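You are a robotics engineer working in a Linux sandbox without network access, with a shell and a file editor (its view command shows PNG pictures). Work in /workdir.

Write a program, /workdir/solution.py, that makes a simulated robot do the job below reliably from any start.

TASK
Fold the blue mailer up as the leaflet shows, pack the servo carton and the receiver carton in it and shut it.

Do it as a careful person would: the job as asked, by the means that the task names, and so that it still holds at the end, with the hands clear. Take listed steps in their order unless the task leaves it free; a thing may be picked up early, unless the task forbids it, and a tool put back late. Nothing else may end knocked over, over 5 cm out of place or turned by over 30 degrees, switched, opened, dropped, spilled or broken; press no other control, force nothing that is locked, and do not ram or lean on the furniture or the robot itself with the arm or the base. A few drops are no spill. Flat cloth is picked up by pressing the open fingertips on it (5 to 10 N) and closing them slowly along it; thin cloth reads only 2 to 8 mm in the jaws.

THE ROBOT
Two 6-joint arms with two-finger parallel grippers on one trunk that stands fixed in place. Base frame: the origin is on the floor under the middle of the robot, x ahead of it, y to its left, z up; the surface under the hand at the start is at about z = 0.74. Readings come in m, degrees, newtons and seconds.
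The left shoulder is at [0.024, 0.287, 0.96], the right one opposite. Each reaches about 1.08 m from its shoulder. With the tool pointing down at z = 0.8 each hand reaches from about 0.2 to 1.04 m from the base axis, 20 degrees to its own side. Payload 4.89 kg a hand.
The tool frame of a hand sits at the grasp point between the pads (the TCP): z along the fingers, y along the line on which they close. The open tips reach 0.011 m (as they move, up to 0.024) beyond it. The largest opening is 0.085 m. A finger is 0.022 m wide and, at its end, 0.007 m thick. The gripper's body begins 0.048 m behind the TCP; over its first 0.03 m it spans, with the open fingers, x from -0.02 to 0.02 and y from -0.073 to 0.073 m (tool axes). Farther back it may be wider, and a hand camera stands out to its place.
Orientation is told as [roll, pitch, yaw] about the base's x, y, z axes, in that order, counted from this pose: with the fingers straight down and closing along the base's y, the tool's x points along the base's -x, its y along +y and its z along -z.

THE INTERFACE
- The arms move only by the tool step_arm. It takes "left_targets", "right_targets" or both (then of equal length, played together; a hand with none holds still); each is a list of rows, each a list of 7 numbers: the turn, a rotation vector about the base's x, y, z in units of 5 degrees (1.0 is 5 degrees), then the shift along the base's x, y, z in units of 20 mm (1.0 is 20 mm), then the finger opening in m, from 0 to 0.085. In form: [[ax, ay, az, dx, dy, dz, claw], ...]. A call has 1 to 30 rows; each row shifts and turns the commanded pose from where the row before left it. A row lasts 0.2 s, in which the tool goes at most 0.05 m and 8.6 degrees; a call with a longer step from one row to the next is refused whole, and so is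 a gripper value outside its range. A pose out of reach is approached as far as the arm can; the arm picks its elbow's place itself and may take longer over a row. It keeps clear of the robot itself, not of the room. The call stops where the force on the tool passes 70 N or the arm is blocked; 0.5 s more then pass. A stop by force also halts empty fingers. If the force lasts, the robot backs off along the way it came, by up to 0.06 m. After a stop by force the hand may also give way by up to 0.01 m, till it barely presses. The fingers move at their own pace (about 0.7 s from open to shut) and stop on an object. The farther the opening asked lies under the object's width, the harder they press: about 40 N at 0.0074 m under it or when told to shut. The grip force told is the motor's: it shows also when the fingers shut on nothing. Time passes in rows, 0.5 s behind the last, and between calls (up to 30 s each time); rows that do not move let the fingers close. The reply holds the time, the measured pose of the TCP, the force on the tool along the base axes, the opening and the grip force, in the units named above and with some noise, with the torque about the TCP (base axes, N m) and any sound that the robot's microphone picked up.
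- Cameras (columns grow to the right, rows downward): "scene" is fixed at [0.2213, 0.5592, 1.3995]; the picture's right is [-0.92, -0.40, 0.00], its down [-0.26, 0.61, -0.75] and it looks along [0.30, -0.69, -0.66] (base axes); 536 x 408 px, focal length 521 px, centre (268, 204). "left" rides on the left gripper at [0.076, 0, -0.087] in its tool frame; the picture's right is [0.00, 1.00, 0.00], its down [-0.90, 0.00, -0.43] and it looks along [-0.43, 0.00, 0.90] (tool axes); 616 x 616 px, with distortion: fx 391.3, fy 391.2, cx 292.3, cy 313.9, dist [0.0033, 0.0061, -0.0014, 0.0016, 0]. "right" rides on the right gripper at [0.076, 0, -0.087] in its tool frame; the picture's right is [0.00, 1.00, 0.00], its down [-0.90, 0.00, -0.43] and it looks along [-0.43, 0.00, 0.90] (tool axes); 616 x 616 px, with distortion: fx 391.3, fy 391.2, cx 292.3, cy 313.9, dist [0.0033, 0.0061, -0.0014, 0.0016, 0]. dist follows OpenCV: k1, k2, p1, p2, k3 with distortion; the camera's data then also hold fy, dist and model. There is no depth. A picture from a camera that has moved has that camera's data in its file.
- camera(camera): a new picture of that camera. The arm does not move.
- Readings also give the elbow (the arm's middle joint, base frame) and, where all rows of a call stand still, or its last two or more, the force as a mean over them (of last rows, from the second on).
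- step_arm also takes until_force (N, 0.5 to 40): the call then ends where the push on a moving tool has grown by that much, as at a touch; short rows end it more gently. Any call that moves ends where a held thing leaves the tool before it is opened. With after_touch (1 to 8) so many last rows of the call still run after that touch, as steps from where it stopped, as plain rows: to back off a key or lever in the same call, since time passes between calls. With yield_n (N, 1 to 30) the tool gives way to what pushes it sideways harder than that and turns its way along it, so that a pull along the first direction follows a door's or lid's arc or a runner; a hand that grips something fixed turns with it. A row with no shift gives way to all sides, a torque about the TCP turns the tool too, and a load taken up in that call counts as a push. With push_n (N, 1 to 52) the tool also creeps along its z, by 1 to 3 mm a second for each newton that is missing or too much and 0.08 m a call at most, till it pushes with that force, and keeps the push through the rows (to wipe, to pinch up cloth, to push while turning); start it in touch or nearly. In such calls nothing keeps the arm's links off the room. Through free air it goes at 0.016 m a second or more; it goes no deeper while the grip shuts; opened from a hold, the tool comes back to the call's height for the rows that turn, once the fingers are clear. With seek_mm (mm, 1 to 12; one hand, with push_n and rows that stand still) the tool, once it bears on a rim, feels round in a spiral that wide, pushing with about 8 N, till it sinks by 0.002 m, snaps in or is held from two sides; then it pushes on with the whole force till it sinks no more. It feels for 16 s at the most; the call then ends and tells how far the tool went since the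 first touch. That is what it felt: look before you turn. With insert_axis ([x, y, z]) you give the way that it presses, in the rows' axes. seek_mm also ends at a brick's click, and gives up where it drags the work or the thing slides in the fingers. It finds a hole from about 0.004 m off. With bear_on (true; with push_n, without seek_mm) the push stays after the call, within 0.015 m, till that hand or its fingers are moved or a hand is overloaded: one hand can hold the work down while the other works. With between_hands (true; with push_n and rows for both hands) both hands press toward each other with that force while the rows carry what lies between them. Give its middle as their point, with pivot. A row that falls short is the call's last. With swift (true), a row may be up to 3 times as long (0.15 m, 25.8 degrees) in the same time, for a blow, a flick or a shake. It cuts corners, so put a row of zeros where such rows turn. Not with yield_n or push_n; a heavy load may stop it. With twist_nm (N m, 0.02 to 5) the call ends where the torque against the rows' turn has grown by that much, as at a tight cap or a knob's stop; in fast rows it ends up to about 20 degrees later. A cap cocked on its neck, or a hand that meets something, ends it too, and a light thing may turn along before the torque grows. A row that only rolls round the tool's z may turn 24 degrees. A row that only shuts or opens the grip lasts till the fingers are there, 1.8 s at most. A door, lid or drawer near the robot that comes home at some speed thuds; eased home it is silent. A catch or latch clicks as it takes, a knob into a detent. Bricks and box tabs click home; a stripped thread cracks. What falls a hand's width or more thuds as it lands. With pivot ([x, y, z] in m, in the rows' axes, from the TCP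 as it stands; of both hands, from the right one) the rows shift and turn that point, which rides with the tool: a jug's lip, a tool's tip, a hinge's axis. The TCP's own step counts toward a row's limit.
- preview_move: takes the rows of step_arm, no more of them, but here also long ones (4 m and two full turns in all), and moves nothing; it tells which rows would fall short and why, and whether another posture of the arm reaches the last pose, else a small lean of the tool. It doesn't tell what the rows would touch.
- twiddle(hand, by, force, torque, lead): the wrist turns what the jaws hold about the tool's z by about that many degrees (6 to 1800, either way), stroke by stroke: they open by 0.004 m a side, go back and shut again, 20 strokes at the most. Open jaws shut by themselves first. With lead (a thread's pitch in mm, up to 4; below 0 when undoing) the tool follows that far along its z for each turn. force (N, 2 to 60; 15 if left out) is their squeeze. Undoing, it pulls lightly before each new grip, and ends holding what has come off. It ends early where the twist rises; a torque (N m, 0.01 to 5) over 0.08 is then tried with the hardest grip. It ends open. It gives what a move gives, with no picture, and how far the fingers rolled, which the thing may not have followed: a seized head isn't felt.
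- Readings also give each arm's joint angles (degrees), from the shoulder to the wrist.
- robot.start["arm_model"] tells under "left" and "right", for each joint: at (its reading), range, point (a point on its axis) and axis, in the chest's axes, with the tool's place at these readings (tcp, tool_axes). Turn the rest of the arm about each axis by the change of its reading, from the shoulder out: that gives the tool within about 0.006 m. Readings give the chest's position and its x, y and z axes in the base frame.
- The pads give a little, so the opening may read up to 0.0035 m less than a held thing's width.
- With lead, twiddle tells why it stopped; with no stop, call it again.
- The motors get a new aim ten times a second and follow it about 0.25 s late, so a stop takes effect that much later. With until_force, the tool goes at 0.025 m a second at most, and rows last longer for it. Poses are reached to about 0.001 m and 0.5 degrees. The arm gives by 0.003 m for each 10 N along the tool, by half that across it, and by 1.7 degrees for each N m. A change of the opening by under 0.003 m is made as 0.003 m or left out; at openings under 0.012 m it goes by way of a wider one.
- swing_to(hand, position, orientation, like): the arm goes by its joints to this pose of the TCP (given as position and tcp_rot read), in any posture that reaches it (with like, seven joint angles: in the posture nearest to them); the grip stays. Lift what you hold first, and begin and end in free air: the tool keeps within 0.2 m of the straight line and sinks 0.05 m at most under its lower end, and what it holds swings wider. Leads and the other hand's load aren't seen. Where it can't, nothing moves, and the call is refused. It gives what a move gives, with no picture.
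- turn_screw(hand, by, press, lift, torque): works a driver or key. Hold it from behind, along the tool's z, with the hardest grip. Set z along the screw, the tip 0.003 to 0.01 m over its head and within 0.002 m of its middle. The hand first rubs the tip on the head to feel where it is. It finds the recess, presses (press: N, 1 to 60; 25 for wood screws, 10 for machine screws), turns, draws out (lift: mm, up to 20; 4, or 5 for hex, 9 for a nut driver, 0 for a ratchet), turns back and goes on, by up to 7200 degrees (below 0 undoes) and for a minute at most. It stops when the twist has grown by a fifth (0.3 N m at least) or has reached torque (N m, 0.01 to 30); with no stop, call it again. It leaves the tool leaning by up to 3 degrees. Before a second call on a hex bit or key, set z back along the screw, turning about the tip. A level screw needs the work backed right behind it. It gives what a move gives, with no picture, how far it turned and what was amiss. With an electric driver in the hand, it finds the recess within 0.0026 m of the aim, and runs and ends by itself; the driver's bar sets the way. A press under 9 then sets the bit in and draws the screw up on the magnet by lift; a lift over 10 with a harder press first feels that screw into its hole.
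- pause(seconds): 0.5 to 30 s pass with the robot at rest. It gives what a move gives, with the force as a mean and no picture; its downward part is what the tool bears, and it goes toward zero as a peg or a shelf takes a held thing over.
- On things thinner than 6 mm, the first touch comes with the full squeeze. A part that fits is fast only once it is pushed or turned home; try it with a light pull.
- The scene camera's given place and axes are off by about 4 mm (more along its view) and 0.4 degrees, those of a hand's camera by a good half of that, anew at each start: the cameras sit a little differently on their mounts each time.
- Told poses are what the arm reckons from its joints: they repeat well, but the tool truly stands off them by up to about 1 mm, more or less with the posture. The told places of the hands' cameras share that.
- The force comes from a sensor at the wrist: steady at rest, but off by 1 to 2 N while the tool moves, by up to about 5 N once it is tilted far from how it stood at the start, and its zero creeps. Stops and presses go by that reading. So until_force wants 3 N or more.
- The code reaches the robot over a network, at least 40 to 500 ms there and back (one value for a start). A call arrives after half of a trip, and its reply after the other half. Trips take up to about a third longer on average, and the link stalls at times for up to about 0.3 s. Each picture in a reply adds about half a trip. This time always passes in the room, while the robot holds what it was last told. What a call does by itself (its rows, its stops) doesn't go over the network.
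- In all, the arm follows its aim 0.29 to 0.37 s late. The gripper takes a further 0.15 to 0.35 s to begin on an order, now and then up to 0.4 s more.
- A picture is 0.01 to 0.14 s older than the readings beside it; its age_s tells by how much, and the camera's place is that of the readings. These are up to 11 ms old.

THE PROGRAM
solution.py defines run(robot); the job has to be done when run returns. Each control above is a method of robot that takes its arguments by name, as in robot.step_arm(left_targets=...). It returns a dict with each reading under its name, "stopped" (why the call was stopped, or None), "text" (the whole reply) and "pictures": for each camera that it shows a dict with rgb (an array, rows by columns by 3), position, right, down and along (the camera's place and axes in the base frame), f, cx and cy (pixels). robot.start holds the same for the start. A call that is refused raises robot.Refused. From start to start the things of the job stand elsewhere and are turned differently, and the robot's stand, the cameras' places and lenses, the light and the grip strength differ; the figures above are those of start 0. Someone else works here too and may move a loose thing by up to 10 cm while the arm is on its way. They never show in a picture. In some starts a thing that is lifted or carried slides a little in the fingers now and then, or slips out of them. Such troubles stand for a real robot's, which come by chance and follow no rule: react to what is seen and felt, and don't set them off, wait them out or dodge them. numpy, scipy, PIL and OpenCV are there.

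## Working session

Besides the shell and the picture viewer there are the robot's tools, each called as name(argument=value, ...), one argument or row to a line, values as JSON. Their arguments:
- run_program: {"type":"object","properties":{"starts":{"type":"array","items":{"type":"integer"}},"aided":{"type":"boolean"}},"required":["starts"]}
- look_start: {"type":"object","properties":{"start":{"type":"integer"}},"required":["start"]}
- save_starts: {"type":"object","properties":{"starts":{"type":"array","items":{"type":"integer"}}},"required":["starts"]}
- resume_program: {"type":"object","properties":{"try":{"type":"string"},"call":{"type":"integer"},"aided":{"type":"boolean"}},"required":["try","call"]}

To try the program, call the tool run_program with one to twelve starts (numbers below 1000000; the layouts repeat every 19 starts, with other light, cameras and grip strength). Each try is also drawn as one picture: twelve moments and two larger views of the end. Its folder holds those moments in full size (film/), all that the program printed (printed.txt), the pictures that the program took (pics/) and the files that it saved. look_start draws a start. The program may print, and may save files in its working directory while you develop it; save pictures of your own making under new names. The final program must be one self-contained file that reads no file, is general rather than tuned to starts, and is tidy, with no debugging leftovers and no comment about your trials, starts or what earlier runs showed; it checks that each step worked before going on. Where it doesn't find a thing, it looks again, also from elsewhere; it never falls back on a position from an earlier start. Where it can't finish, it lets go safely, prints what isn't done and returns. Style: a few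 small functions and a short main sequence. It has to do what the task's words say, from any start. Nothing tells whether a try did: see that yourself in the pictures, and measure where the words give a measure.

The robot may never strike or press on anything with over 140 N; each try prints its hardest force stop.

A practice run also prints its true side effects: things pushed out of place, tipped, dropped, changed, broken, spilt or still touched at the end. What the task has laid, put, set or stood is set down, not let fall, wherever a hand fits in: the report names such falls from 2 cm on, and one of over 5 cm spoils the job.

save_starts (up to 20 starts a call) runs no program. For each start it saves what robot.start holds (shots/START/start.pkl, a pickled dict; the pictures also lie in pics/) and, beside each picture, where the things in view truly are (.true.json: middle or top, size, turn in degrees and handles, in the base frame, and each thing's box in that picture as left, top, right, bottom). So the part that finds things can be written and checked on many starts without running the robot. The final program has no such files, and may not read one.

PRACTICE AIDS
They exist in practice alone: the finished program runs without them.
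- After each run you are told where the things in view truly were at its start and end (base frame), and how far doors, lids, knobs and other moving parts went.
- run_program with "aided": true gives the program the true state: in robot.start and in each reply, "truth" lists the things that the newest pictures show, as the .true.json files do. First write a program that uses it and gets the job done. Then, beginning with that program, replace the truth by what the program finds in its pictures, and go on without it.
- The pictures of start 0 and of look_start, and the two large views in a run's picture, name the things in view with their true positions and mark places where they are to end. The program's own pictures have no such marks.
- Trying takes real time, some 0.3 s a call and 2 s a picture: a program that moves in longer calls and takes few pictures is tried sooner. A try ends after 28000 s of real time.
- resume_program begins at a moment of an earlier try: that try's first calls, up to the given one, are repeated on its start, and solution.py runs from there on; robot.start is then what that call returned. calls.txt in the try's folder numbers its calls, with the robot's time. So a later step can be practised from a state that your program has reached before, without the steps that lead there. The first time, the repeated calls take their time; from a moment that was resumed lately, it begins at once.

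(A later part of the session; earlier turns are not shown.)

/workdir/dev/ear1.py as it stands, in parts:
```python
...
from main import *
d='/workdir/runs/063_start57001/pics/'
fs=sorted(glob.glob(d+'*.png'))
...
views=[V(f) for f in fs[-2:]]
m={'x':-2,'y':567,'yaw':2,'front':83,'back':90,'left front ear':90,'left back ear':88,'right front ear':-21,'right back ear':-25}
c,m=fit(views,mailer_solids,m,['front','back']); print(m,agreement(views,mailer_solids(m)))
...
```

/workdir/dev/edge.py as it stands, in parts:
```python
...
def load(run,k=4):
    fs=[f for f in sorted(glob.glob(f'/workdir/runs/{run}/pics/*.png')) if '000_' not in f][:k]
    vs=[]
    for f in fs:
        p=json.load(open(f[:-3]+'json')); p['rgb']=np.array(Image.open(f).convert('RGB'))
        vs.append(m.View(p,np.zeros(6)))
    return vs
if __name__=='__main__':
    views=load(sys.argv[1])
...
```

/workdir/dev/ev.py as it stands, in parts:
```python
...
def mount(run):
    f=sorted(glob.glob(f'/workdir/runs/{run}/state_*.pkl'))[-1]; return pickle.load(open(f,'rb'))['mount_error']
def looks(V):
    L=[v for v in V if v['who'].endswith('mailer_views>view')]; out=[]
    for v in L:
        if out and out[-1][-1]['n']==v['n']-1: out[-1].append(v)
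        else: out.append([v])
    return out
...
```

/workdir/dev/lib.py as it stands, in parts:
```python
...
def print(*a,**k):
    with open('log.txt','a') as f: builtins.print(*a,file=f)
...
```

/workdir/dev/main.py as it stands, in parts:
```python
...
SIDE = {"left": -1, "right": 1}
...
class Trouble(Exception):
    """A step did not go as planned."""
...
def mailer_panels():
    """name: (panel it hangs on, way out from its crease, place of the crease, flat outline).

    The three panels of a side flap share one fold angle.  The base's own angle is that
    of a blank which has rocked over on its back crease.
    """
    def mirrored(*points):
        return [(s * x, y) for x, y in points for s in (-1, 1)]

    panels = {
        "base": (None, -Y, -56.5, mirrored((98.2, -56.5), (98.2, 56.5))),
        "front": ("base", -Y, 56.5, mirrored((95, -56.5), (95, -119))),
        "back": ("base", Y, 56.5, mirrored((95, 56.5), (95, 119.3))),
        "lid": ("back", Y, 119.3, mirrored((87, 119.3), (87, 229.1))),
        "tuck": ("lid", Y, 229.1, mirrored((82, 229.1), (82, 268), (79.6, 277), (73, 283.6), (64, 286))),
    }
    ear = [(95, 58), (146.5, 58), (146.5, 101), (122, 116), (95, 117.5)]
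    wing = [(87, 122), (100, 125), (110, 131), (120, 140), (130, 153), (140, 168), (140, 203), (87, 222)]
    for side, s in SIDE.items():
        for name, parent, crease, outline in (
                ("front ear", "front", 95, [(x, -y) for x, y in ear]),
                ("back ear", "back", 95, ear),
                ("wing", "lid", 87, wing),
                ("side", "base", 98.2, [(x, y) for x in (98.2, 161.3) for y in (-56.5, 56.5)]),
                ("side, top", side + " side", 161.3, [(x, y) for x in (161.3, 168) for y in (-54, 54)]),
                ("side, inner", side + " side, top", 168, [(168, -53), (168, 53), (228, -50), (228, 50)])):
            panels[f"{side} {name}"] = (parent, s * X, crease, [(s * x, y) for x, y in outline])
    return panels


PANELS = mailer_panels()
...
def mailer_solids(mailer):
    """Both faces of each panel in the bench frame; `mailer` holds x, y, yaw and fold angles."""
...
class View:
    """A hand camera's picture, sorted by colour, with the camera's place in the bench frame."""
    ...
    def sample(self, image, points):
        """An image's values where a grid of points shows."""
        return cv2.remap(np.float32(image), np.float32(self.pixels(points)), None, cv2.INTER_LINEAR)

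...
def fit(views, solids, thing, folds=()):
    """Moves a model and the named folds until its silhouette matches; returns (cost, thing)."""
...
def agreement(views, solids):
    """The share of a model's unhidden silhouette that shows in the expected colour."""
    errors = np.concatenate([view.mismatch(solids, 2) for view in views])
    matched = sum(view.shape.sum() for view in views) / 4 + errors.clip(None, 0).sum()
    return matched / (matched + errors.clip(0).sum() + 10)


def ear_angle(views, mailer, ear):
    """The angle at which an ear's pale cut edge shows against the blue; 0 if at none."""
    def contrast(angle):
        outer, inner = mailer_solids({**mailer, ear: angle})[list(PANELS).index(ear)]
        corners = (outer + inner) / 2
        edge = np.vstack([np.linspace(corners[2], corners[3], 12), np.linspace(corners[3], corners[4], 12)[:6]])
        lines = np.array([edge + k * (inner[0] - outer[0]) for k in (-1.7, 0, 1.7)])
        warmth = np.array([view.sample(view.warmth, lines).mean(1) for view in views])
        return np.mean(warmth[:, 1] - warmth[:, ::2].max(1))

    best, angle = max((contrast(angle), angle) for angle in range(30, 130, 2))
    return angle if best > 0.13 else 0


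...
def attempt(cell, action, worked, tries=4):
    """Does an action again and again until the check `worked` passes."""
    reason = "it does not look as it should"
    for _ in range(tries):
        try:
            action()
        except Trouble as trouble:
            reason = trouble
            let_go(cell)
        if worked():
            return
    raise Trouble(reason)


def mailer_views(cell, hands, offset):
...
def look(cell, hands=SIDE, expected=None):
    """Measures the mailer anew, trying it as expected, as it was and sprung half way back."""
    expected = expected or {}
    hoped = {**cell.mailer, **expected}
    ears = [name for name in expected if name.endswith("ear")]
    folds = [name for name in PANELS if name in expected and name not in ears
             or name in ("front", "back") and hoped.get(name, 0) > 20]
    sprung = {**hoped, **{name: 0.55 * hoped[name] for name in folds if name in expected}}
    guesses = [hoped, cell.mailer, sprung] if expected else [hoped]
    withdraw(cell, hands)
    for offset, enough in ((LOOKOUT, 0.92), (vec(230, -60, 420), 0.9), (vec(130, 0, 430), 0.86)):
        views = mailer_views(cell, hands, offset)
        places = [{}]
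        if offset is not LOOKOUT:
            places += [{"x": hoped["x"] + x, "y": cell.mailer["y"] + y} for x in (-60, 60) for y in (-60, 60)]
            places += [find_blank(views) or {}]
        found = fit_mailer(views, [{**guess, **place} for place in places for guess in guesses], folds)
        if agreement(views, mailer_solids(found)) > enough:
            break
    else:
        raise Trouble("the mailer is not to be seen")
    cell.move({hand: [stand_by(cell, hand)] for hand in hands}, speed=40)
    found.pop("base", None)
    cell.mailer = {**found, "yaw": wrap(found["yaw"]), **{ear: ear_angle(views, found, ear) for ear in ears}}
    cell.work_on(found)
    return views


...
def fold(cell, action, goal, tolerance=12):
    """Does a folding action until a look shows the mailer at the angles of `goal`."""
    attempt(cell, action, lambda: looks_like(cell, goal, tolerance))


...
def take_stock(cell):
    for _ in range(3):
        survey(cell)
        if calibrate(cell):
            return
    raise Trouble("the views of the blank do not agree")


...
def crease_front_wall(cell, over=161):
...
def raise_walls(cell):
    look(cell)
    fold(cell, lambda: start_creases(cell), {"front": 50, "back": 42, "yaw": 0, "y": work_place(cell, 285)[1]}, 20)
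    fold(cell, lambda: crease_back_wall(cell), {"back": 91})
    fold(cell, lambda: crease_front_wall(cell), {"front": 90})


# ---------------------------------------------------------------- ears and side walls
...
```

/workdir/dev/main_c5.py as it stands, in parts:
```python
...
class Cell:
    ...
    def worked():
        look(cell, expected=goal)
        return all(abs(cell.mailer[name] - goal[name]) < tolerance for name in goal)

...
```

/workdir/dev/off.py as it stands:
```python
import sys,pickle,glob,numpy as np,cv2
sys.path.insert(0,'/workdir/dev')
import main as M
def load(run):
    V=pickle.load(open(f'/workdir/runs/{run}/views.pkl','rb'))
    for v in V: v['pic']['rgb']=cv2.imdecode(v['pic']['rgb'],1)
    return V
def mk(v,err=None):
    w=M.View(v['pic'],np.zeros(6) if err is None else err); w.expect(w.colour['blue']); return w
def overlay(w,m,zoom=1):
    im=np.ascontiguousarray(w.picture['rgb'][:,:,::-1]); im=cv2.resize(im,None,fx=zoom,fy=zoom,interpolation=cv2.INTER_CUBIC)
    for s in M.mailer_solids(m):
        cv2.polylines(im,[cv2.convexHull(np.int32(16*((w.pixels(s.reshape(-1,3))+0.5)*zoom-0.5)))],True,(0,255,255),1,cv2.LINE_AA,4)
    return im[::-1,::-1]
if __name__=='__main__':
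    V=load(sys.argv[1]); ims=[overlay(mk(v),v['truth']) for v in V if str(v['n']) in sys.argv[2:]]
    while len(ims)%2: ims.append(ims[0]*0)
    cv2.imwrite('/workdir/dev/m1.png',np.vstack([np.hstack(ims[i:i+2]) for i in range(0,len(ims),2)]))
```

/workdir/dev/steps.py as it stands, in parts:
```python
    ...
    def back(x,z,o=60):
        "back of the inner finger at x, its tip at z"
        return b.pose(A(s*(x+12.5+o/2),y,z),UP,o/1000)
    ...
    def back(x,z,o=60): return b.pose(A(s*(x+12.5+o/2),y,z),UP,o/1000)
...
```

View /workdir/dev/m1.png

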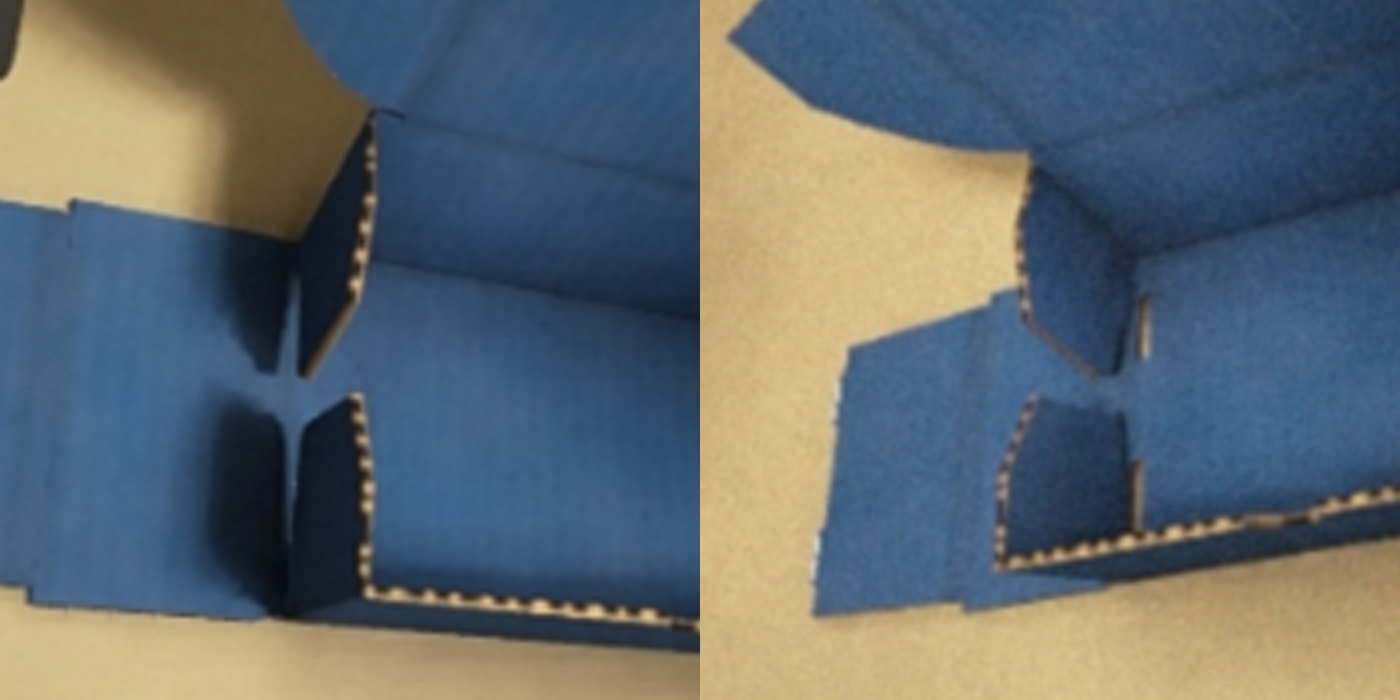

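```bash
cd /workdir/dev; cat > rep.py <<'E'
"""replays pictures of an unaided run"""
from edge import *
import main as M
from main import *
np.set_printoptions(suppress=True,precision=2,linewidth=200)
class Replay(M.Cell):
    def __init__(s,run):
        s.fs=[f for f in sorted(glob.glob(f'/workdir/runs/{run}/pics/*.png')) if '/000_' not in f]; s.i=0
        s.mount_error={h:np.zeros(6) for h in SIDE}; s.origin,s.axes=np.zeros(3),np.eye(3); s.aim={h:(np.zeros(3),np.eye(3),85) for h in SIDE}
    def move(s,*a,**k): pass
    def seek(s,n): s.i=[int(f.split('/')[-1][:3]) for f in s.fs].index(n)
    def view(s,h):
        f=s.fs[s.i]; s.i+=1; assert h in f,(h,f)
        p=json.load(open(f[:-3]+'json')); p['rgb']=np.array(Image.open(f).convert('RGB')); return View(p,s.mount_error[h])
def contrasts(views,m,ear,angles=range(30,130,2)):
    out=[]
    for angle in angles:
        outer, inner = mailer_solids({**m, ear: angle})[list(PANELS).index(ear)]
        corners = (outer + inner) / 2
        edge = np.vstack([np.linspace(corners[2], corners[3], 12), np.linspace(corners[3], corners[4], 12)[:6]])
        lines = np.array([edge + k * (inner[0] - outer[0]) for k in (-1.7, 0, 1.7)])
        w = np.array([view.sample(view.warmth, lines).mean(1) for view in views])
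        out.append(w[:, 1] - w[:, ::2].max(1))
    return np.array(out)
def show(m): return ' '.join(f'{k}={v:.1f}' for k,v in m.items())
if __name__=='__main__':
    c=Replay('063_start57001'); take_stock(c); print(c.mount_error)
    c.mailer={'x':0,'y':560,'yaw':0,'front':50,'back':42}
    for n,exp,upd in ((176,{'front':50,'back':42},{}),(199,{'back':91},{s+' back ear':-28 for s in SIDE}),(220,{'front':90},{s+' front ear':-24 for s in SIDE}),*[(n,{'left front ear':88,'left back ear':88},{}) for n in (245,271,296,321)]):
        c.mailer.update(upd); c.seek(n); v=look(c,expected=exp); print(n,show(c.mailer),agreement(v,mailer_solids(c.mailer)))
        for e in exp:
            if 'ear' in e: C=contrasts(v,c.mailer,e); print('   ',e,C.max(0),30+2*C.argmax(0),C.mean(1).max().round(2))
E
python rep.py
cat > ear2.py <<'E'
from ev import *
import rep, cv2
cv2.setNumThreads(1)
for run in sys.argv[1:]:
    V=load(run); errs=mount(run); F=[];U=[]
    for L in looks(V):
        T=L[-1]['truth']
        if len(L)<2 or T.get('front',0)<70 or max(T.get(s+k,0) for s in M.SIDE for k in (' side',' outer',' top'))>10: continue
        g={k:v for k,v in T.items() if 'top' not in k and 'inner' not in k}
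        W=[mk(v,errs[v['hand']]) for v in L]
        c,m=M.fit(W,M.mailer_solids,g,['front','back'])
        if M.agreement(W,M.mailer_solids(m))<0.92: continue
        for e in [s+k for s in M.SIDE for k in (' front ear',' back ear')]:
            if e not in T: continue
            C=rep.contrasts(W,m,e); t=T[e]
            if t>60: F.append((C.max(),C.max(0).min(),C.mean(1).max(),abs(30+2*C.max(1).argmax()-t)))
            elif t<20: U.append((C.max(),C.mean(1).max()))
    if F and U: print(run,len(F),'folded min best/worst/mean',np.min(F,0)[:3].round(2).tolist(),'err',np.max(F,0)[3].round(),'| unfolded',len(U),np.max(U,0).round(2).tolist(),flush=True)
E
(OMP_NUM_THREADS=1 python ear2.py 056_start{12,16,3,5,6,7,8} > a.txt &  OMP_NUM_THREADS=1 python ear2.py 056_start9 057_start{10,11,15,17,28,31} > b.txt; wait); cat a.txt b.txt
```

```text
{'left': array([-0.01,  2.5 , -1.36,  3.33,  1.71,  0.75]), 'right': array([-1.84,  1.28, -0.45,  0.83,  1.61, -1.68])}
176 x=0.6 y=558.8 yaw=0.0 front=51.7 back=42.3 0.99419266
199 x=-0.2 y=558.2 yaw=-0.2 front=52.1 back=92.4 left back ear=-28.0 right back ear=-28.0 0.99102414
220 x=-1.3 y=562.7 yaw=0.9 front=98.6 back=91.6 left back ear=-28.0 right back ear=-28.0 left front ear=-24.0 right front ear=-24.0 0.98837525
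245 x=-3.1 y=563.9 yaw=1.4 front=135.6 back=83.0 left back ear=90.0 right back ear=-28.0 left front ear=112.0 right front ear=-24.0 0.98650974
    left front ear [0.57 0.26] [112  40] 0.28
    left back ear [0.96 0.13] [90 86] 0.42
271 x=-2.4 y=564.7 yaw=1.9 front=140.5 back=80.9 left back ear=88.0 right back ear=-28.0 left front ear=118.0 right front ear=-24.0 0.9886725
    left front ear [0.53 0.3 ] [118  34] 0.26
    left back ear [0.96 0.09] [90 86] 0.44
296 x=-2.2 y=565.2 yaw=2.0 front=139.7 back=78.8 left back ear=88.0 right back ear=-28.0 left front ear=118.0 right front ear=-24.0 0.9870814
    left front ear [0.57 0.3 ] [118  34] 0.28
    left back ear [0.92 0.06] [88 86] 0.45
321 x=-2.1 y=566.4 yaw=2.3 front=135.7 back=77.8 left back ear=88.0 right back ear=-28.0 left front ear=116.0 right front ear=-24.0 0.9879454
    left front ear [0.64 0.27] [116  40] 0.32
    left back ear [0.92 0.05] [88 84] 0.42
056_start12 6 folded min best/worst/mean [0.82, 0.12, 0.37] err 2.0 | unfolded 6 [0.18000000715255737, 0.07000000029802322]
056_start16 6 folded min best/worst/mean [0.77, 0.01, 0.14] err 4.0 | unfolded 6 [0.15000000596046448, 0.05000000074505806]
056_start3 6 folded min best/worst/mean [0.71, 0.09, 0.4] err 2.0 | unfolded 6 [0.1899999976158142, 0.09000000357627869]
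056_start5 6 folded min best/worst/mean [0.71, 0.09, 0.34] err 2.0 | unfolded 6 [0.1899999976158142, 0.09000000357627869]
056_start6 6 folded min best/worst/mean [0.8, 0.1, 0.43] err 3.0 | unfolded 6 [0.18000000715255737, 0.07000000029802322]
056_start7 6 folded min best/worst/mean [0.79, 0.11, 0.39] err 4.0 | unfolded 6 [0.17000000178813934, 0.07000000029802322]
056_start8 6 folded min best/worst/mean [0.75, 0.12, 0.39] err 2.0 | unfolded 6 [0.1599999964237213, 0.05999999865889549]
056_start9 6 folded min best/worst/mean [0.72, 0.05, 0.36] err 2.0 | unfolded 10 [0.15000000596046448, 0.05000000074505806]
057_start10 6 folded min best/worst/mean [0.78, 0.07, 0.4] err 1.0 | unfolded 6 [0.1599999964237213, 0.07000000029802322]
057_start11 6 folded min best/worst/mean [0.68, 0.08, 0.28] err 2.0 | unfolded 6 [0.18000000715255737, 0.07000000029802322]
057_start15 6 folded min best/worst/mean [0.79, 0.08, 0.42] err 3.0 | unfolded 6 [0.18000000715255737, 0.07999999821186066]
057_start17 6 folded min best/worst/mean [0.69, 0.1, 0.39] err 2.0 | unfolded 6 [0.18000000715255737, 0.07000000029802322]
057_start28 6 folded min best/worst/mean [0.77, 0.08, 0.42] err 2.0 | unfolded 6 [0.17000000178813934, 0.07999999821186066]
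057_start31 6 folded min best/worst/mean [0.75, 0.07, 0.36] err 2.0 | unfolded 6 [0.1599999964237213, 0.05999999865889549]
```

```bash
cd /workdir/runs; python - <<'E'
import glob,re,collections
D=collections.defaultdict(list)
for f in glob.glob('057_*/log.txt')+glob.glob('056_*/log.txt'):
    for l in open(f):
        m=re.search(r'look\[(\w+)\] (\w+) .*err\(.*?\) (.*?) \| (.*)',l)
        if m:
            T=dict(re.findall(r'(\w+)=(-?\d+)',m[4]))
            for k,v in re.findall(r'(\w+)([+-]\d+)',m[3]):
                if k in T and (f.startswith('057') or k in('front','back','tuck','lid')): D[(m[2] if len(m[1])==2 else 'held',k)].append((int(v),int(T[k])))
for k,v in sorted(D.items()):
    e=[a for a,b in v]; t=[b for a,b in v]; print(k,len(v),'err',min(e),max(e),'true',min(t),max(t))
E
```

```text
('fold_ears', 'Lbe') 6 err 0 1 true 85 90
('fold_ears', 'Lfe') 6 err 0 2 true 88 90
('fold_ears', 'Rbe') 6 err 0 2 true 86 88
('fold_ears', 'Rfe') 6 err -1 2 true 88 90
('fold_ears', 'back') 28 err -2 0 true 81 85
('fold_ears', 'front') 28 err -5 33 true 83 86
('fold_lid_flaps', 'Lw') 6 err -2 0 true 92 94
('fold_lid_flaps', 'Rw') 6 err -1 1 true 92 95
('fold_lid_flaps', 'back') 30 err -1 0 true 89 89
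('fold_lid_flaps', 'front') 30 err -1 8 true 89 90
('fold_lid_flaps', 'tuck') 10 err -8 -2 true 51 52
('held', 'back') 132 err -20 8 true 37 93
('held', 'front') 147 err -5 71 true 45 91
('lock_sides', 'Ls') 6 err -1 1 true 90 90
('lock_sides', 'Rs') 6 err -1 1 true 90 90
('lock_sides', 'back') 44 err -2 1 true 85 90
('lock_sides', 'front') 44 err -2 40 true 86 90
('packed', 'back') 23 err -1 1 true 89 90
('packed', 'front') 23 err -2 9 true 89 90
('raise_walls', 'back') 44 err -20 3 true 37 93
('raise_walls', 'front') 45 err -4 109 true 45 93
('shut', 'back') 10 err 0 1 true 91 91
('shut', 'front') 10 err 0 8 true 89 89
('shut', 'lid') 10 err -3 2 true 88 91
('shut', 'tuck') 10 err -2 2 true 88 92
```

```bash
cd /workdir/runs; grep -H -E 'look\[.*\) .*front[+-](1[0-9]|[2-9][0-9]|1[0-9][0-9]) ' 056_*/log.txt 057_*/log.txt | grep -v -E 'lock_sides|fold_ears|hold_base' | cut -c1-170; echo; grep -h -E 'raise_walls' 056_*/log.txt 057_*/log.txt | grep -E 'front=(8|9)' | sed 's/.*) front/front/' | tr '\n' ';'
```

```text
056_start12/log.txt:#118 t237 look[lr] raise_walls (1,520,-0) a0.86 cpu16 err(2.0,12.5,-0.0) front+109 back-20 | back=37 front=45
056_start12/log.txt:#126 t253 look[r] grab_front_wall (5,491,0) a0.97 cpu0 err(2.5,-20.0,5.6) front+39 back-20 | back=37 front=45
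056_start16/log.txt:#152 t340 look[lr] raise_walls (-3,560,1) a0.99 cpu1 err(-0.1,1.7,0.4) front+12 back+1 | front=89 back=89
056_start9/log.txt:#93 t175 look[l] tip_base (-0,547,-0) a0.99 cpu0 err(-1.3,1.6,-0.1) front+17 | front=87 back=3
056_start9/log.txt:#150 t342 look[lr] raise_walls (-2,560,1) a0.99 cpu1 err(-0.6,0.5,-0.1) front+16 back+1 | front=89 back=90
056_start9/log.txt:#157 t355 look[r] hold_side_flap (-0,560,1) a0.99 cpu0 err(0.8,-0.6,-0.1) front+14 back+2 | front=89 back=90

front+8 back+1 | back=93 front=90;front+12 back+1 | front=89 back=89;front+2 back+1 | front=90 back=91;front+4 back+1 | front=90 back=92;front+5 back+1 | back=92 front=90;front+5 back+1 | back=91 front=90;front+9 back+1 | front=90 back=91;front+16 back+1 | front=89 back=90;front-4 back+1 | front=93 back=90;front+7 back+1 | back=91 front=90;front+2 back+0 | front=90 back=91;front+1 back+2 | back=92 front=91;front+3 back+1 | back=92 front=90;front+3 back+2 | front=90 back=91;front+4 back+0 | back=91 front=90;
```

```bash
cd /workdir/dev; python - <<'E'
p='main.py'
s=open(p).read()
def sub(a,b):
    global s
    assert s.count(a)==1,a
    s=s.replace(a,b)
sub('''    """Measures the mailer anew, trying it as expected, as it was and sprung half way back."""
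''','''    """Measures the mailer anew, trying it as expected, as it was and sprung half way back.

    A panel that is past the upright hides within the silhouette, so angles are capped there.
    """
''')
sub('''             or name in ("front", "back") and hoped.get(name, 0) > 20]
''','''             or 20 < hoped.get(name, 0) < {"front": 75, "back": 180}.get(name, 0)]
''')
sub('''    found.pop("base", None)
''','''    found.pop("base", None)
    found.update({name: min(found[name], 96) for name in folds})
''')
sub('''    fold(cell, lambda: crease_front_wall(cell), {"front": 90})
''','''    fold(cell, lambda: crease_front_wall(cell), {"front": 90})
    cell.mailer["front"] = 87
''')
sub('''        return np.mean(warmth[:, 1] - warmth[:, ::2].max(1))
''','''        return np.max(warmth[:, 1] - warmth[:, ::2].max(1))
''')
sub("return angle if best > 0.13 else 0","return angle if best > 0.35 else 0")
open(p,'w').write(s)
E
sed -i "s/c.mailer.update(upd); c.seek(n)/c.mailer.update(upd,**({'front':87} if n==245 else {})); c.seek(n)/" rep.py; python rep.py
sed -i "s/c,m=M.fit(W,M.mailer_solids,g,\['front','back'\])/c,m=M.fit(W,M.mailer_solids,{**g,'front':87},['back'])/" ear2.py
(OMP_NUM_THREADS=1 python ear2.py 056_start{12,16,3,5,6,7,8} > a.txt &  OMP_NUM_THREADS=1 python ear2.py 056_start9 057_start{10,11,15,17,28,31} > b.txt; wait); cat a.txt b.txt | cut -c1-105
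```

```text
{'left': array([-0.01,  2.5 , -1.36,  3.33,  1.71,  0.75]), 'right': array([-1.84,  1.28, -0.45,  0.83,  1.61, -1.68])}
176 x=0.6 y=558.8 yaw=0.0 front=51.7 back=42.3 0.99419266
199 x=-0.2 y=558.2 yaw=-0.2 front=52.1 back=92.4 left back ear=-28.0 right back ear=-28.0 0.99102414
220 x=-1.3 y=562.7 yaw=0.9 front=96.0 back=91.6 left back ear=-28.0 right back ear=-28.0 left front ear=-24.0 right front ear=-24.0 0.9880269
245 x=-2.6 y=564.4 yaw=1.8 front=87.0 back=83.2 left back ear=90.0 right back ear=-28.0 left front ear=92.0 right front ear=-24.0 0.9847683
    left front ear [0.92 0.35] [92 88] 0.62
    left back ear [0.96 0.13] [90 86] 0.43
271 x=-2.2 y=565.3 yaw=2.0 front=87.0 back=81.1 left back ear=90.0 right back ear=-28.0 left front ear=92.0 right front ear=-24.0 0.9854276
    left front ear [0.9  0.39] [92 90] 0.59
    left back ear [0.96 0.09] [90 86] 0.43
296 x=-2.1 y=565.9 yaw=2.2 front=87.0 back=79.2 left back ear=88.0 right back ear=-28.0 left front ear=92.0 right front ear=-24.0 0.98476005
    left front ear [0.92 0.38] [92 90] 0.59
    left back ear [0.93 0.05] [88 86] 0.44
321 x=-1.9 y=567.2 yaw=2.4 front=87.0 back=78.2 left back ear=88.0 right back ear=-28.0 left front ear=92.0 right front ear=-24.0 0.98560274
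    left front ear [0.95 0.35] [92 90] 0.58
    left back ear [0.93 0.06] [88 84] 0.41
056_start12 6 folded min best/worst/mean [0.82, 0.12, 0.37] err 2.0 | unfolded 6 [0.18000000715255737, 0.
056_start16 6 folded min best/worst/mean [0.77, 0.01, 0.14] err 4.0 | unfolded 6 [0.15000000596046448, 0.
056_start3 6 folded min best/worst/mean [0.71, 0.09, 0.4] err 2.0 | unfolded 6 [0.1899999976158142, 0.090
056_start5 6 folded min best/worst/mean [0.71, 0.08, 0.34] err 2.0 | unfolded 6 [0.1899999976158142, 0.07
056_start6 6 folded min best/worst/mean [0.81, 0.1, 0.44] err 3.0 | unfolded 6 [0.18000000715255737, 0.07
056_start7 6 folded min best/worst/mean [0.78, 0.11, 0.4] err 4.0 | unfolded 6 [0.1599999964237213, 0.070
056_start8 6 folded min best/worst/mean [0.75, 0.12, 0.39] err 2.0 | unfolded 6 [0.1599999964237213, 0.05
056_start9 6 folded min best/worst/mean [0.72, 0.05, 0.35] err 2.0 | unfolded 10 [0.15000000596046448, 0.
057_start10 6 folded min best/worst/mean [0.78, 0.07, 0.39] err 1.0 | unfolded 6 [0.1599999964237213, 0.0
057_start11 6 folded min best/worst/mean [0.7, 0.08, 0.26] err 2.0 | unfolded 6 [0.18000000715255737, 0.0
057_start15 6 folded min best/worst/mean [0.8, 0.08, 0.42] err 3.0 | unfolded 6 [0.18000000715255737, 0.0
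057_start17 6 folded min best/worst/mean [0.7, 0.1, 0.4] err 2.0 | unfolded 6 [0.18000000715255737, 0.070
057_start28 6 folded min best/worst/mean [0.77, 0.08, 0.42] err 2.0 | unfolded 6 [0.17000000178813934, 0.
057_start31 6 folded min best/worst/mean [0.75, 0.07, 0.35] err 2.0 | unfolded 6 [0.1599999964237213, 0.0
```

```bash
cd /workdir/dev; python - <<'E'
p='main.py'
s=open(p).read()
def sub(a,b):
    global s
    assert s.count(a)==1,a
    s=s.replace(a,b)
sub('''    reason = "it does not look as it should"
    for _ in range(tries):
        try:
''','''    for _ in range(tries):
        reason = "the result does not look as it should"
        try:
''')
sub('''        if worked():
            return
    raise Trouble(reason)
''','''        if worked():
            return
        print(f"A step failed at {cell.reading['time_s']:.0f} s: {reason}.")
    raise Trouble(reason)
''')
open(p,'w').write(s)
E
cp main.py ../solution.py; python -m py_compile ../solution.py; python -m pyflakes ../solution.py 2>&1 | head; awk 'length>118{print FNR": "length}' ../solution.py; python -c "print([(s,s%19) for s in range(76000,76004)])"
```

```text
python3.13: No module named pyflakes
[(76000, 0), (76001, 1), (76002, 2), (76003, 3)]
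```

run_program(
  starts=[76000,76001,76003,76004,76006,76007,76013,76014,76016,76018],
)

```text
start 76000: the program ran to its end; ended at 1019 s after 431 calls; force stops 0; side effects: none; picture: runs/064_start76000/film.png
truly, at the start (base frame, m): blue mailer middle [0.491, -0.07, 0.741], turned 157.0 degrees; servo carton middle [0.455, 0.192, 0.749], turned -44.0 degrees; blue mailer inside top [0.489, -0.074, 0.743], turned 157.0 degrees; receiver carton middle [0.545, -0.372, 0.748], turned 70.0 degrees; blue mailer front wall middle [0.525, 0.011, 0.741], turned to 0.0 degrees (shut 90.0, open 0.0); blue mailer right front ear middle [0.415, 0.057, 0.741], turned to -0.0 degrees (shut 90.0, open 0.0); blue mailer left front ear middle [0.635, -0.037, 0.741], turned to -0.0 degrees (shut 90.0, open 0.0); blue mailer left lid wing middle [0.524, -0.274, 0.741], turned to 0.0 degrees (shut 90.0, open 0.0); blue mailer left back ear middle [0.567, -0.197, 0.741], turned to 0.0 degrees (shut 90.0, open 0.0); blue mailer right outer wall middle [0.371, -0.019, 0.741], turned to -0.0 degrees (shut 90.0, open 0.0); blue mailer left outer wall middle [0.611, -0.121, 0.741], turned to -0.0 degrees (shut 90.0, open 0.0); blue mailer tuck flap middle [0.39, -0.307, 0.741], turned to -0.0 degrees (shut 90.0, open 0.0); blue mailer lid middle [0.423, -0.23, 0.741], turned to -0.0 degrees (shut 90.0, open 0.0); blue mailer right wall top middle [0.339, -0.005, 0.741], turned to 0.0 degrees (shut 90.0, open 0.0); blue mailer left wall top middle [0.643, -0.135, 0.741], turned to 0.0 degrees (shut 90.0, open 0.0); blue mailer back wall middle [0.456, -0.151, 0.741], turned to -0.0 degrees (shut 90.0, open 0.0)
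truly, at the end (base frame, m): blue mailer middle [0.471, 0.005, 0.741], turned -86.0 degrees; blue mailer left wall top middle [0.465, 0.1, 0.805], turned to 90.4 degrees (shut 90.0, open 0.0); blue mailer right wall top middle [0.477, -0.09, 0.804], turned to 92.1 degrees (shut 90.0, open 0.0); blue mailer left outer wall middle [0.464, 0.103, 0.773], turned to 89.6 degrees (shut 90.0, open 0.0); blue mailer right outer wall middle [0.477, -0.094, 0.773], turned to 89.6 degrees (shut 90.0, open 0.0); blue mailer left inner wall middle [0.465, 0.096, 0.773], turned to 89.0 degrees (shut 90.0, open 0.0); blue mailer left lid wing middle [0.466, 0.09, 0.779], turned to 94.4 degrees (shut 90.0, open 0.0); blue mailer right inner wall middle [0.477, -0.087, 0.773], turned to 87.2 degrees (shut 90.0, open 0.0); blue mailer right lid wing middle [0.477, -0.081, 0.779], turned to 93.3 degrees (shut 90.0, open 0.0); blue mailer lid middle [0.471, 0.005, 0.802], turned to 91.2 degrees (shut 90.0, open 0.0); blue mailer front wall middle [0.414, 0.001, 0.773], turned to 89.2 degrees (shut 90.0, open 0.0); blue mailer tuck flap middle [0.417, 0.001, 0.772], turned to 88.4 degrees (shut 90.0, open 0.0); blue mailer back wall middle [0.527, 0.008, 0.773], turned to 91.2 degrees (shut 90.0, open 0.0); leaflet middle [0.839, -0.1, 0.873], turned -90.0 degrees
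truly, parts that move: blue mailer front wall turns from 90 (shut) to 0 (open) degrees: 0 at the start, 0 to 154.6 on the way, 89.2 at the end; blue mailer right front ear turns from 90 (shut) to 0 (open) degrees: -0 at the start, -51.4 to 149.5 on the way, 89.5 at the end; blue mailer left front ear turns from 90 (shut) to 0 (open) degrees: -0 at the start, -51.4 to 151.6 on the way, 89.5 at the end; blue mailer left lid wing turns from 90 (shut) to 0 (open) degrees: 0 at the start, 0 to 161.5 on the way, 94.4 at the end; blue mailer left back ear turns from 90 (shut) to 0 (open) degrees: 0 at the start, -62.2 to 149.9 on the way, 89.5 at the end; blue mailer right outer wall turns from 90 (shut) to 0 (open) degrees: -0 at the start, -0 to 90.4 on the way, 89.6 at the end; blue mailer left outer wall turns from 90 (shut) to 0 (open) degrees: -0 at the start, -0.2 to 90.4 on the way, 89.6 at the end; blue mailer tuck flap turns from 90 (shut) to 0 (open) degrees: -0 at the start, -0 to 110 on the way, 88.4 at the end
A step failed at 786 s: stopped in row 20 (right hand): the held thing left the tool; the commanded pose is now the measured one.
The mailer is folded, packed and shut.

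start 76001: the program ran to its end; ended at 974 s after 431 calls; force stops 1, the hardest at 70 N; side effects: none; picture: runs/064_start76001/film.png
truly, at the start (base frame, m): blue mailer middle [0.58, -0.047, 0.741], turned -93.0 degrees; servo carton middle [0.626, 0.366, 0.749], turned -173.0 degrees; blue mailer inside top [0.584, -0.047, 0.743], turned -93.0 degrees; receiver carton middle [0.716, -0.247, 0.748], turned 23.0 degrees; blue mailer left inner wall middle [0.592, 0.152, 0.741], turned to 0.0 degrees (shut 90.0, open 0.0); blue mailer left wall top middle [0.59, 0.118, 0.741], turned to 0.0 degrees (shut 90.0, open 0.0); blue mailer left front ear middle [0.501, 0.078, 0.741], turned to -0.0 degrees (shut 90.0, open 0.0); blue mailer left outer wall middle [0.588, 0.083, 0.741], turned to -0.0 degrees (shut 90.0, open 0.0); blue mailer right inner wall middle [0.568, -0.245, 0.741], turned to 0.0 degrees (shut 90.0, open 0.0); blue mailer right wall top middle [0.57, -0.211, 0.741], turned to 0.0 degrees (shut 90.0, open 0.0); blue mailer right outer wall middle [0.572, -0.176, 0.741], turned to -0.0 degrees (shut 90.0, open 0.0); blue mailer right front ear middle [0.487, -0.161, 0.741], turned to -0.0 degrees (shut 90.0, open 0.0); blue mailer left back ear middle [0.674, 0.068, 0.741], turned to 0.0 degrees (shut 90.0, open 0.0); blue mailer right back ear middle [0.66, -0.172, 0.741], turned to 0.0 degrees (shut 90.0, open 0.0); blue mailer front wall middle [0.493, -0.041, 0.741], turned to 0.0 degrees (shut 90.0, open 0.0); blue mailer left lid wing middle [0.761, 0.053, 0.741], turned to 0.0 degrees (shut 90.0, open 0.0)
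truly, at the end (base frame, m): blue mailer middle [0.567, 0.006, 0.741], turned -87.0 degrees; blue mailer left wall top middle [0.561, 0.101, 0.804], turned to 90.6 degrees (shut 90.0, open 0.0); blue mailer right wall top middle [0.572, -0.089, 0.804], turned to 91.8 degrees (shut 90.0, open 0.0); blue mailer left outer wall middle [0.561, 0.105, 0.773], turned to 89.6 degrees (shut 90.0, open 0.0); blue mailer right outer wall middle [0.572, -0.092, 0.773], turned to 89.6 degrees (shut 90.0, open 0.0); blue mailer left lid wing middle [0.563, 0.092, 0.779], turned to 93.2 degrees (shut 90.0, open 0.0); blue mailer right lid wing middle [0.572, -0.079, 0.779], turned to 92.5 degrees (shut 90.0, open 0.0); blue mailer right inner wall middle [0.572, -0.085, 0.773], turned to 87.5 degrees (shut 90.0, open 0.0); blue mailer lid middle [0.567, 0.006, 0.802], turned to 91.2 degrees (shut 90.0, open 0.0); blue mailer front wall middle [0.51, 0.003, 0.773], turned to 89.2 degrees (shut 90.0, open 0.0); blue mailer tuck flap middle [0.513, 0.003, 0.772], turned to 88.4 degrees (shut 90.0, open 0.0); blue mailer back wall middle [0.622, 0.01, 0.773], turned to 91.2 degrees (shut 90.0, open 0.0)
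truly, parts that move: blue mailer left inner wall turns from 90 (shut) to 0 (open) degrees: 0 at the start, -0.2 to 110.5 on the way, 88.8 at the end; blue mailer left wall top turns from 90 (shut) to 0 (open) degrees: 0 at the start, 0 to 94.2 on the way, 90.6 at the end; blue mailer left front ear turns from 90 (shut) to 0 (open) degrees: -0 at the start, -50.6 to 154.6 on the way, 89.5 at the end; blue mailer left outer wall turns from 90 (shut) to 0 (open) degrees: -0 at the start, -0.2 to 90.5 on the way, 89.6 at the end; blue mailer right inner wall turns from 90 (shut) to 0 (open) degrees: 0 at the start, -0.3 to 109.3 on the way, 87.5 at the end; blue mailer right wall top turns from 90 (shut) to 0 (open) degrees: 0 at the start, -0.1 to 99.5 on the way, 91.8 at the end; blue mailer right outer wall turns from 90 (shut) to 0 (open) degrees: -0 at the start, -0 to 90.4 on the way, 89.6 at the end; blue mailer right front ear turns from 90 (shut) to 0 (open) degrees: -0 at the start, -50.6 to 151 on the way, 89.5 at the end
A step failed at 70 s: the servo carton is not in the fingers.
The mailer is folded, packed and shut.

start 76003: the program ran to its end; ended at 932 s after 432 calls; force stops 1, the hardest at 70 N; side effects: none; picture: runs/064_start76003/film.png
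truly, at the start (base frame, m): blue mailer middle [0.494, 0.077, 0.741], turned 134.0 degrees; servo carton middle [0.555, 0.32, 0.749], turned 166.0 degrees; blue mailer inside top [0.491, 0.074, 0.743], turned 134.0 degrees; receiver carton middle [0.386, -0.308, 0.748], turned -56.0 degrees; blue mailer left back ear middle [0.514, -0.07, 0.741], turned to 0.0 degrees (shut 90.0, open 0.0); blue mailer left lid wing middle [0.444, -0.124, 0.741], turned to 0.0 degrees (shut 90.0, open 0.0); blue mailer left inner wall middle [0.631, -0.067, 0.741], turned to 0.0 degrees (shut 90.0, open 0.0); blue mailer left wall top middle [0.608, -0.042, 0.741], turned to 0.0 degrees (shut 90.0, open 0.0); blue mailer left outer wall middle [0.584, -0.017, 0.741], turned to -0.0 degrees (shut 90.0, open 0.0); blue mailer back wall middle [0.43, 0.016, 0.741], turned to -0.0 degrees (shut 90.0, open 0.0); blue mailer lid middle [0.368, -0.044, 0.741], turned to -0.0 degrees (shut 90.0, open 0.0); blue mailer left front ear middle [0.639, 0.05, 0.741], turned to -0.0 degrees (shut 90.0, open 0.0); blue mailer front wall middle [0.557, 0.138, 0.741], turned to 0.0 degrees (shut 90.0, open 0.0); blue mailer tuck flap middle [0.308, -0.101, 0.741], turned to -0.0 degrees (shut 90.0, open 0.0); blue mailer right front ear middle [0.474, 0.223, 0.741], turned to -0.0 degrees (shut 90.0, open 0.0); leaflet middle [0.885, -0.039, 0.873], turned -98.0 degrees
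truly, at the end (base frame, m): blue mailer middle [0.495, 0.007, 0.741], turned -88.0 degrees; blue mailer left wall top middle [0.491, 0.102, 0.804], turned to 90.9 degrees (shut 90.0, open 0.0); blue mailer right wall top middle [0.498, -0.088, 0.804], turned to 91.6 degrees (shut 90.0, open 0.0); blue mailer left outer wall middle [0.491, 0.105, 0.773], turned to 89.6 degrees (shut 90.0, open 0.0); blue mailer right outer wall middle [0.499, -0.092, 0.773], turned to 89.6 degrees (shut 90.0, open 0.0); blue mailer left inner wall middle [0.491, 0.098, 0.773], turned to 88.5 degrees (shut 90.0, open 0.0); blue mailer left lid wing middle [0.493, 0.092, 0.779], turned to 94.6 degrees (shut 90.0, open 0.0); blue mailer right inner wall middle [0.498, -0.085, 0.773], turned to 87.7 degrees (shut 90.0, open 0.0); blue mailer right lid wing middle [0.499, -0.079, 0.779], turned to 93.7 degrees (shut 90.0, open 0.0); blue mailer lid middle [0.495, 0.007, 0.802], turned to 91.2 degrees (shut 90.0, open 0.0); blue mailer front wall middle [0.438, 0.005, 0.773], turned to 89.2 degrees (shut 90.0, open 0.0); blue mailer tuck flap middle [0.441, 0.005, 0.772], turned to 88.4 degrees (shut 90.0, open 0.0); blue mailer back wall middle [0.551, 0.009, 0.773], turned to 91.2 degrees (shut 90.0, open 0.0)
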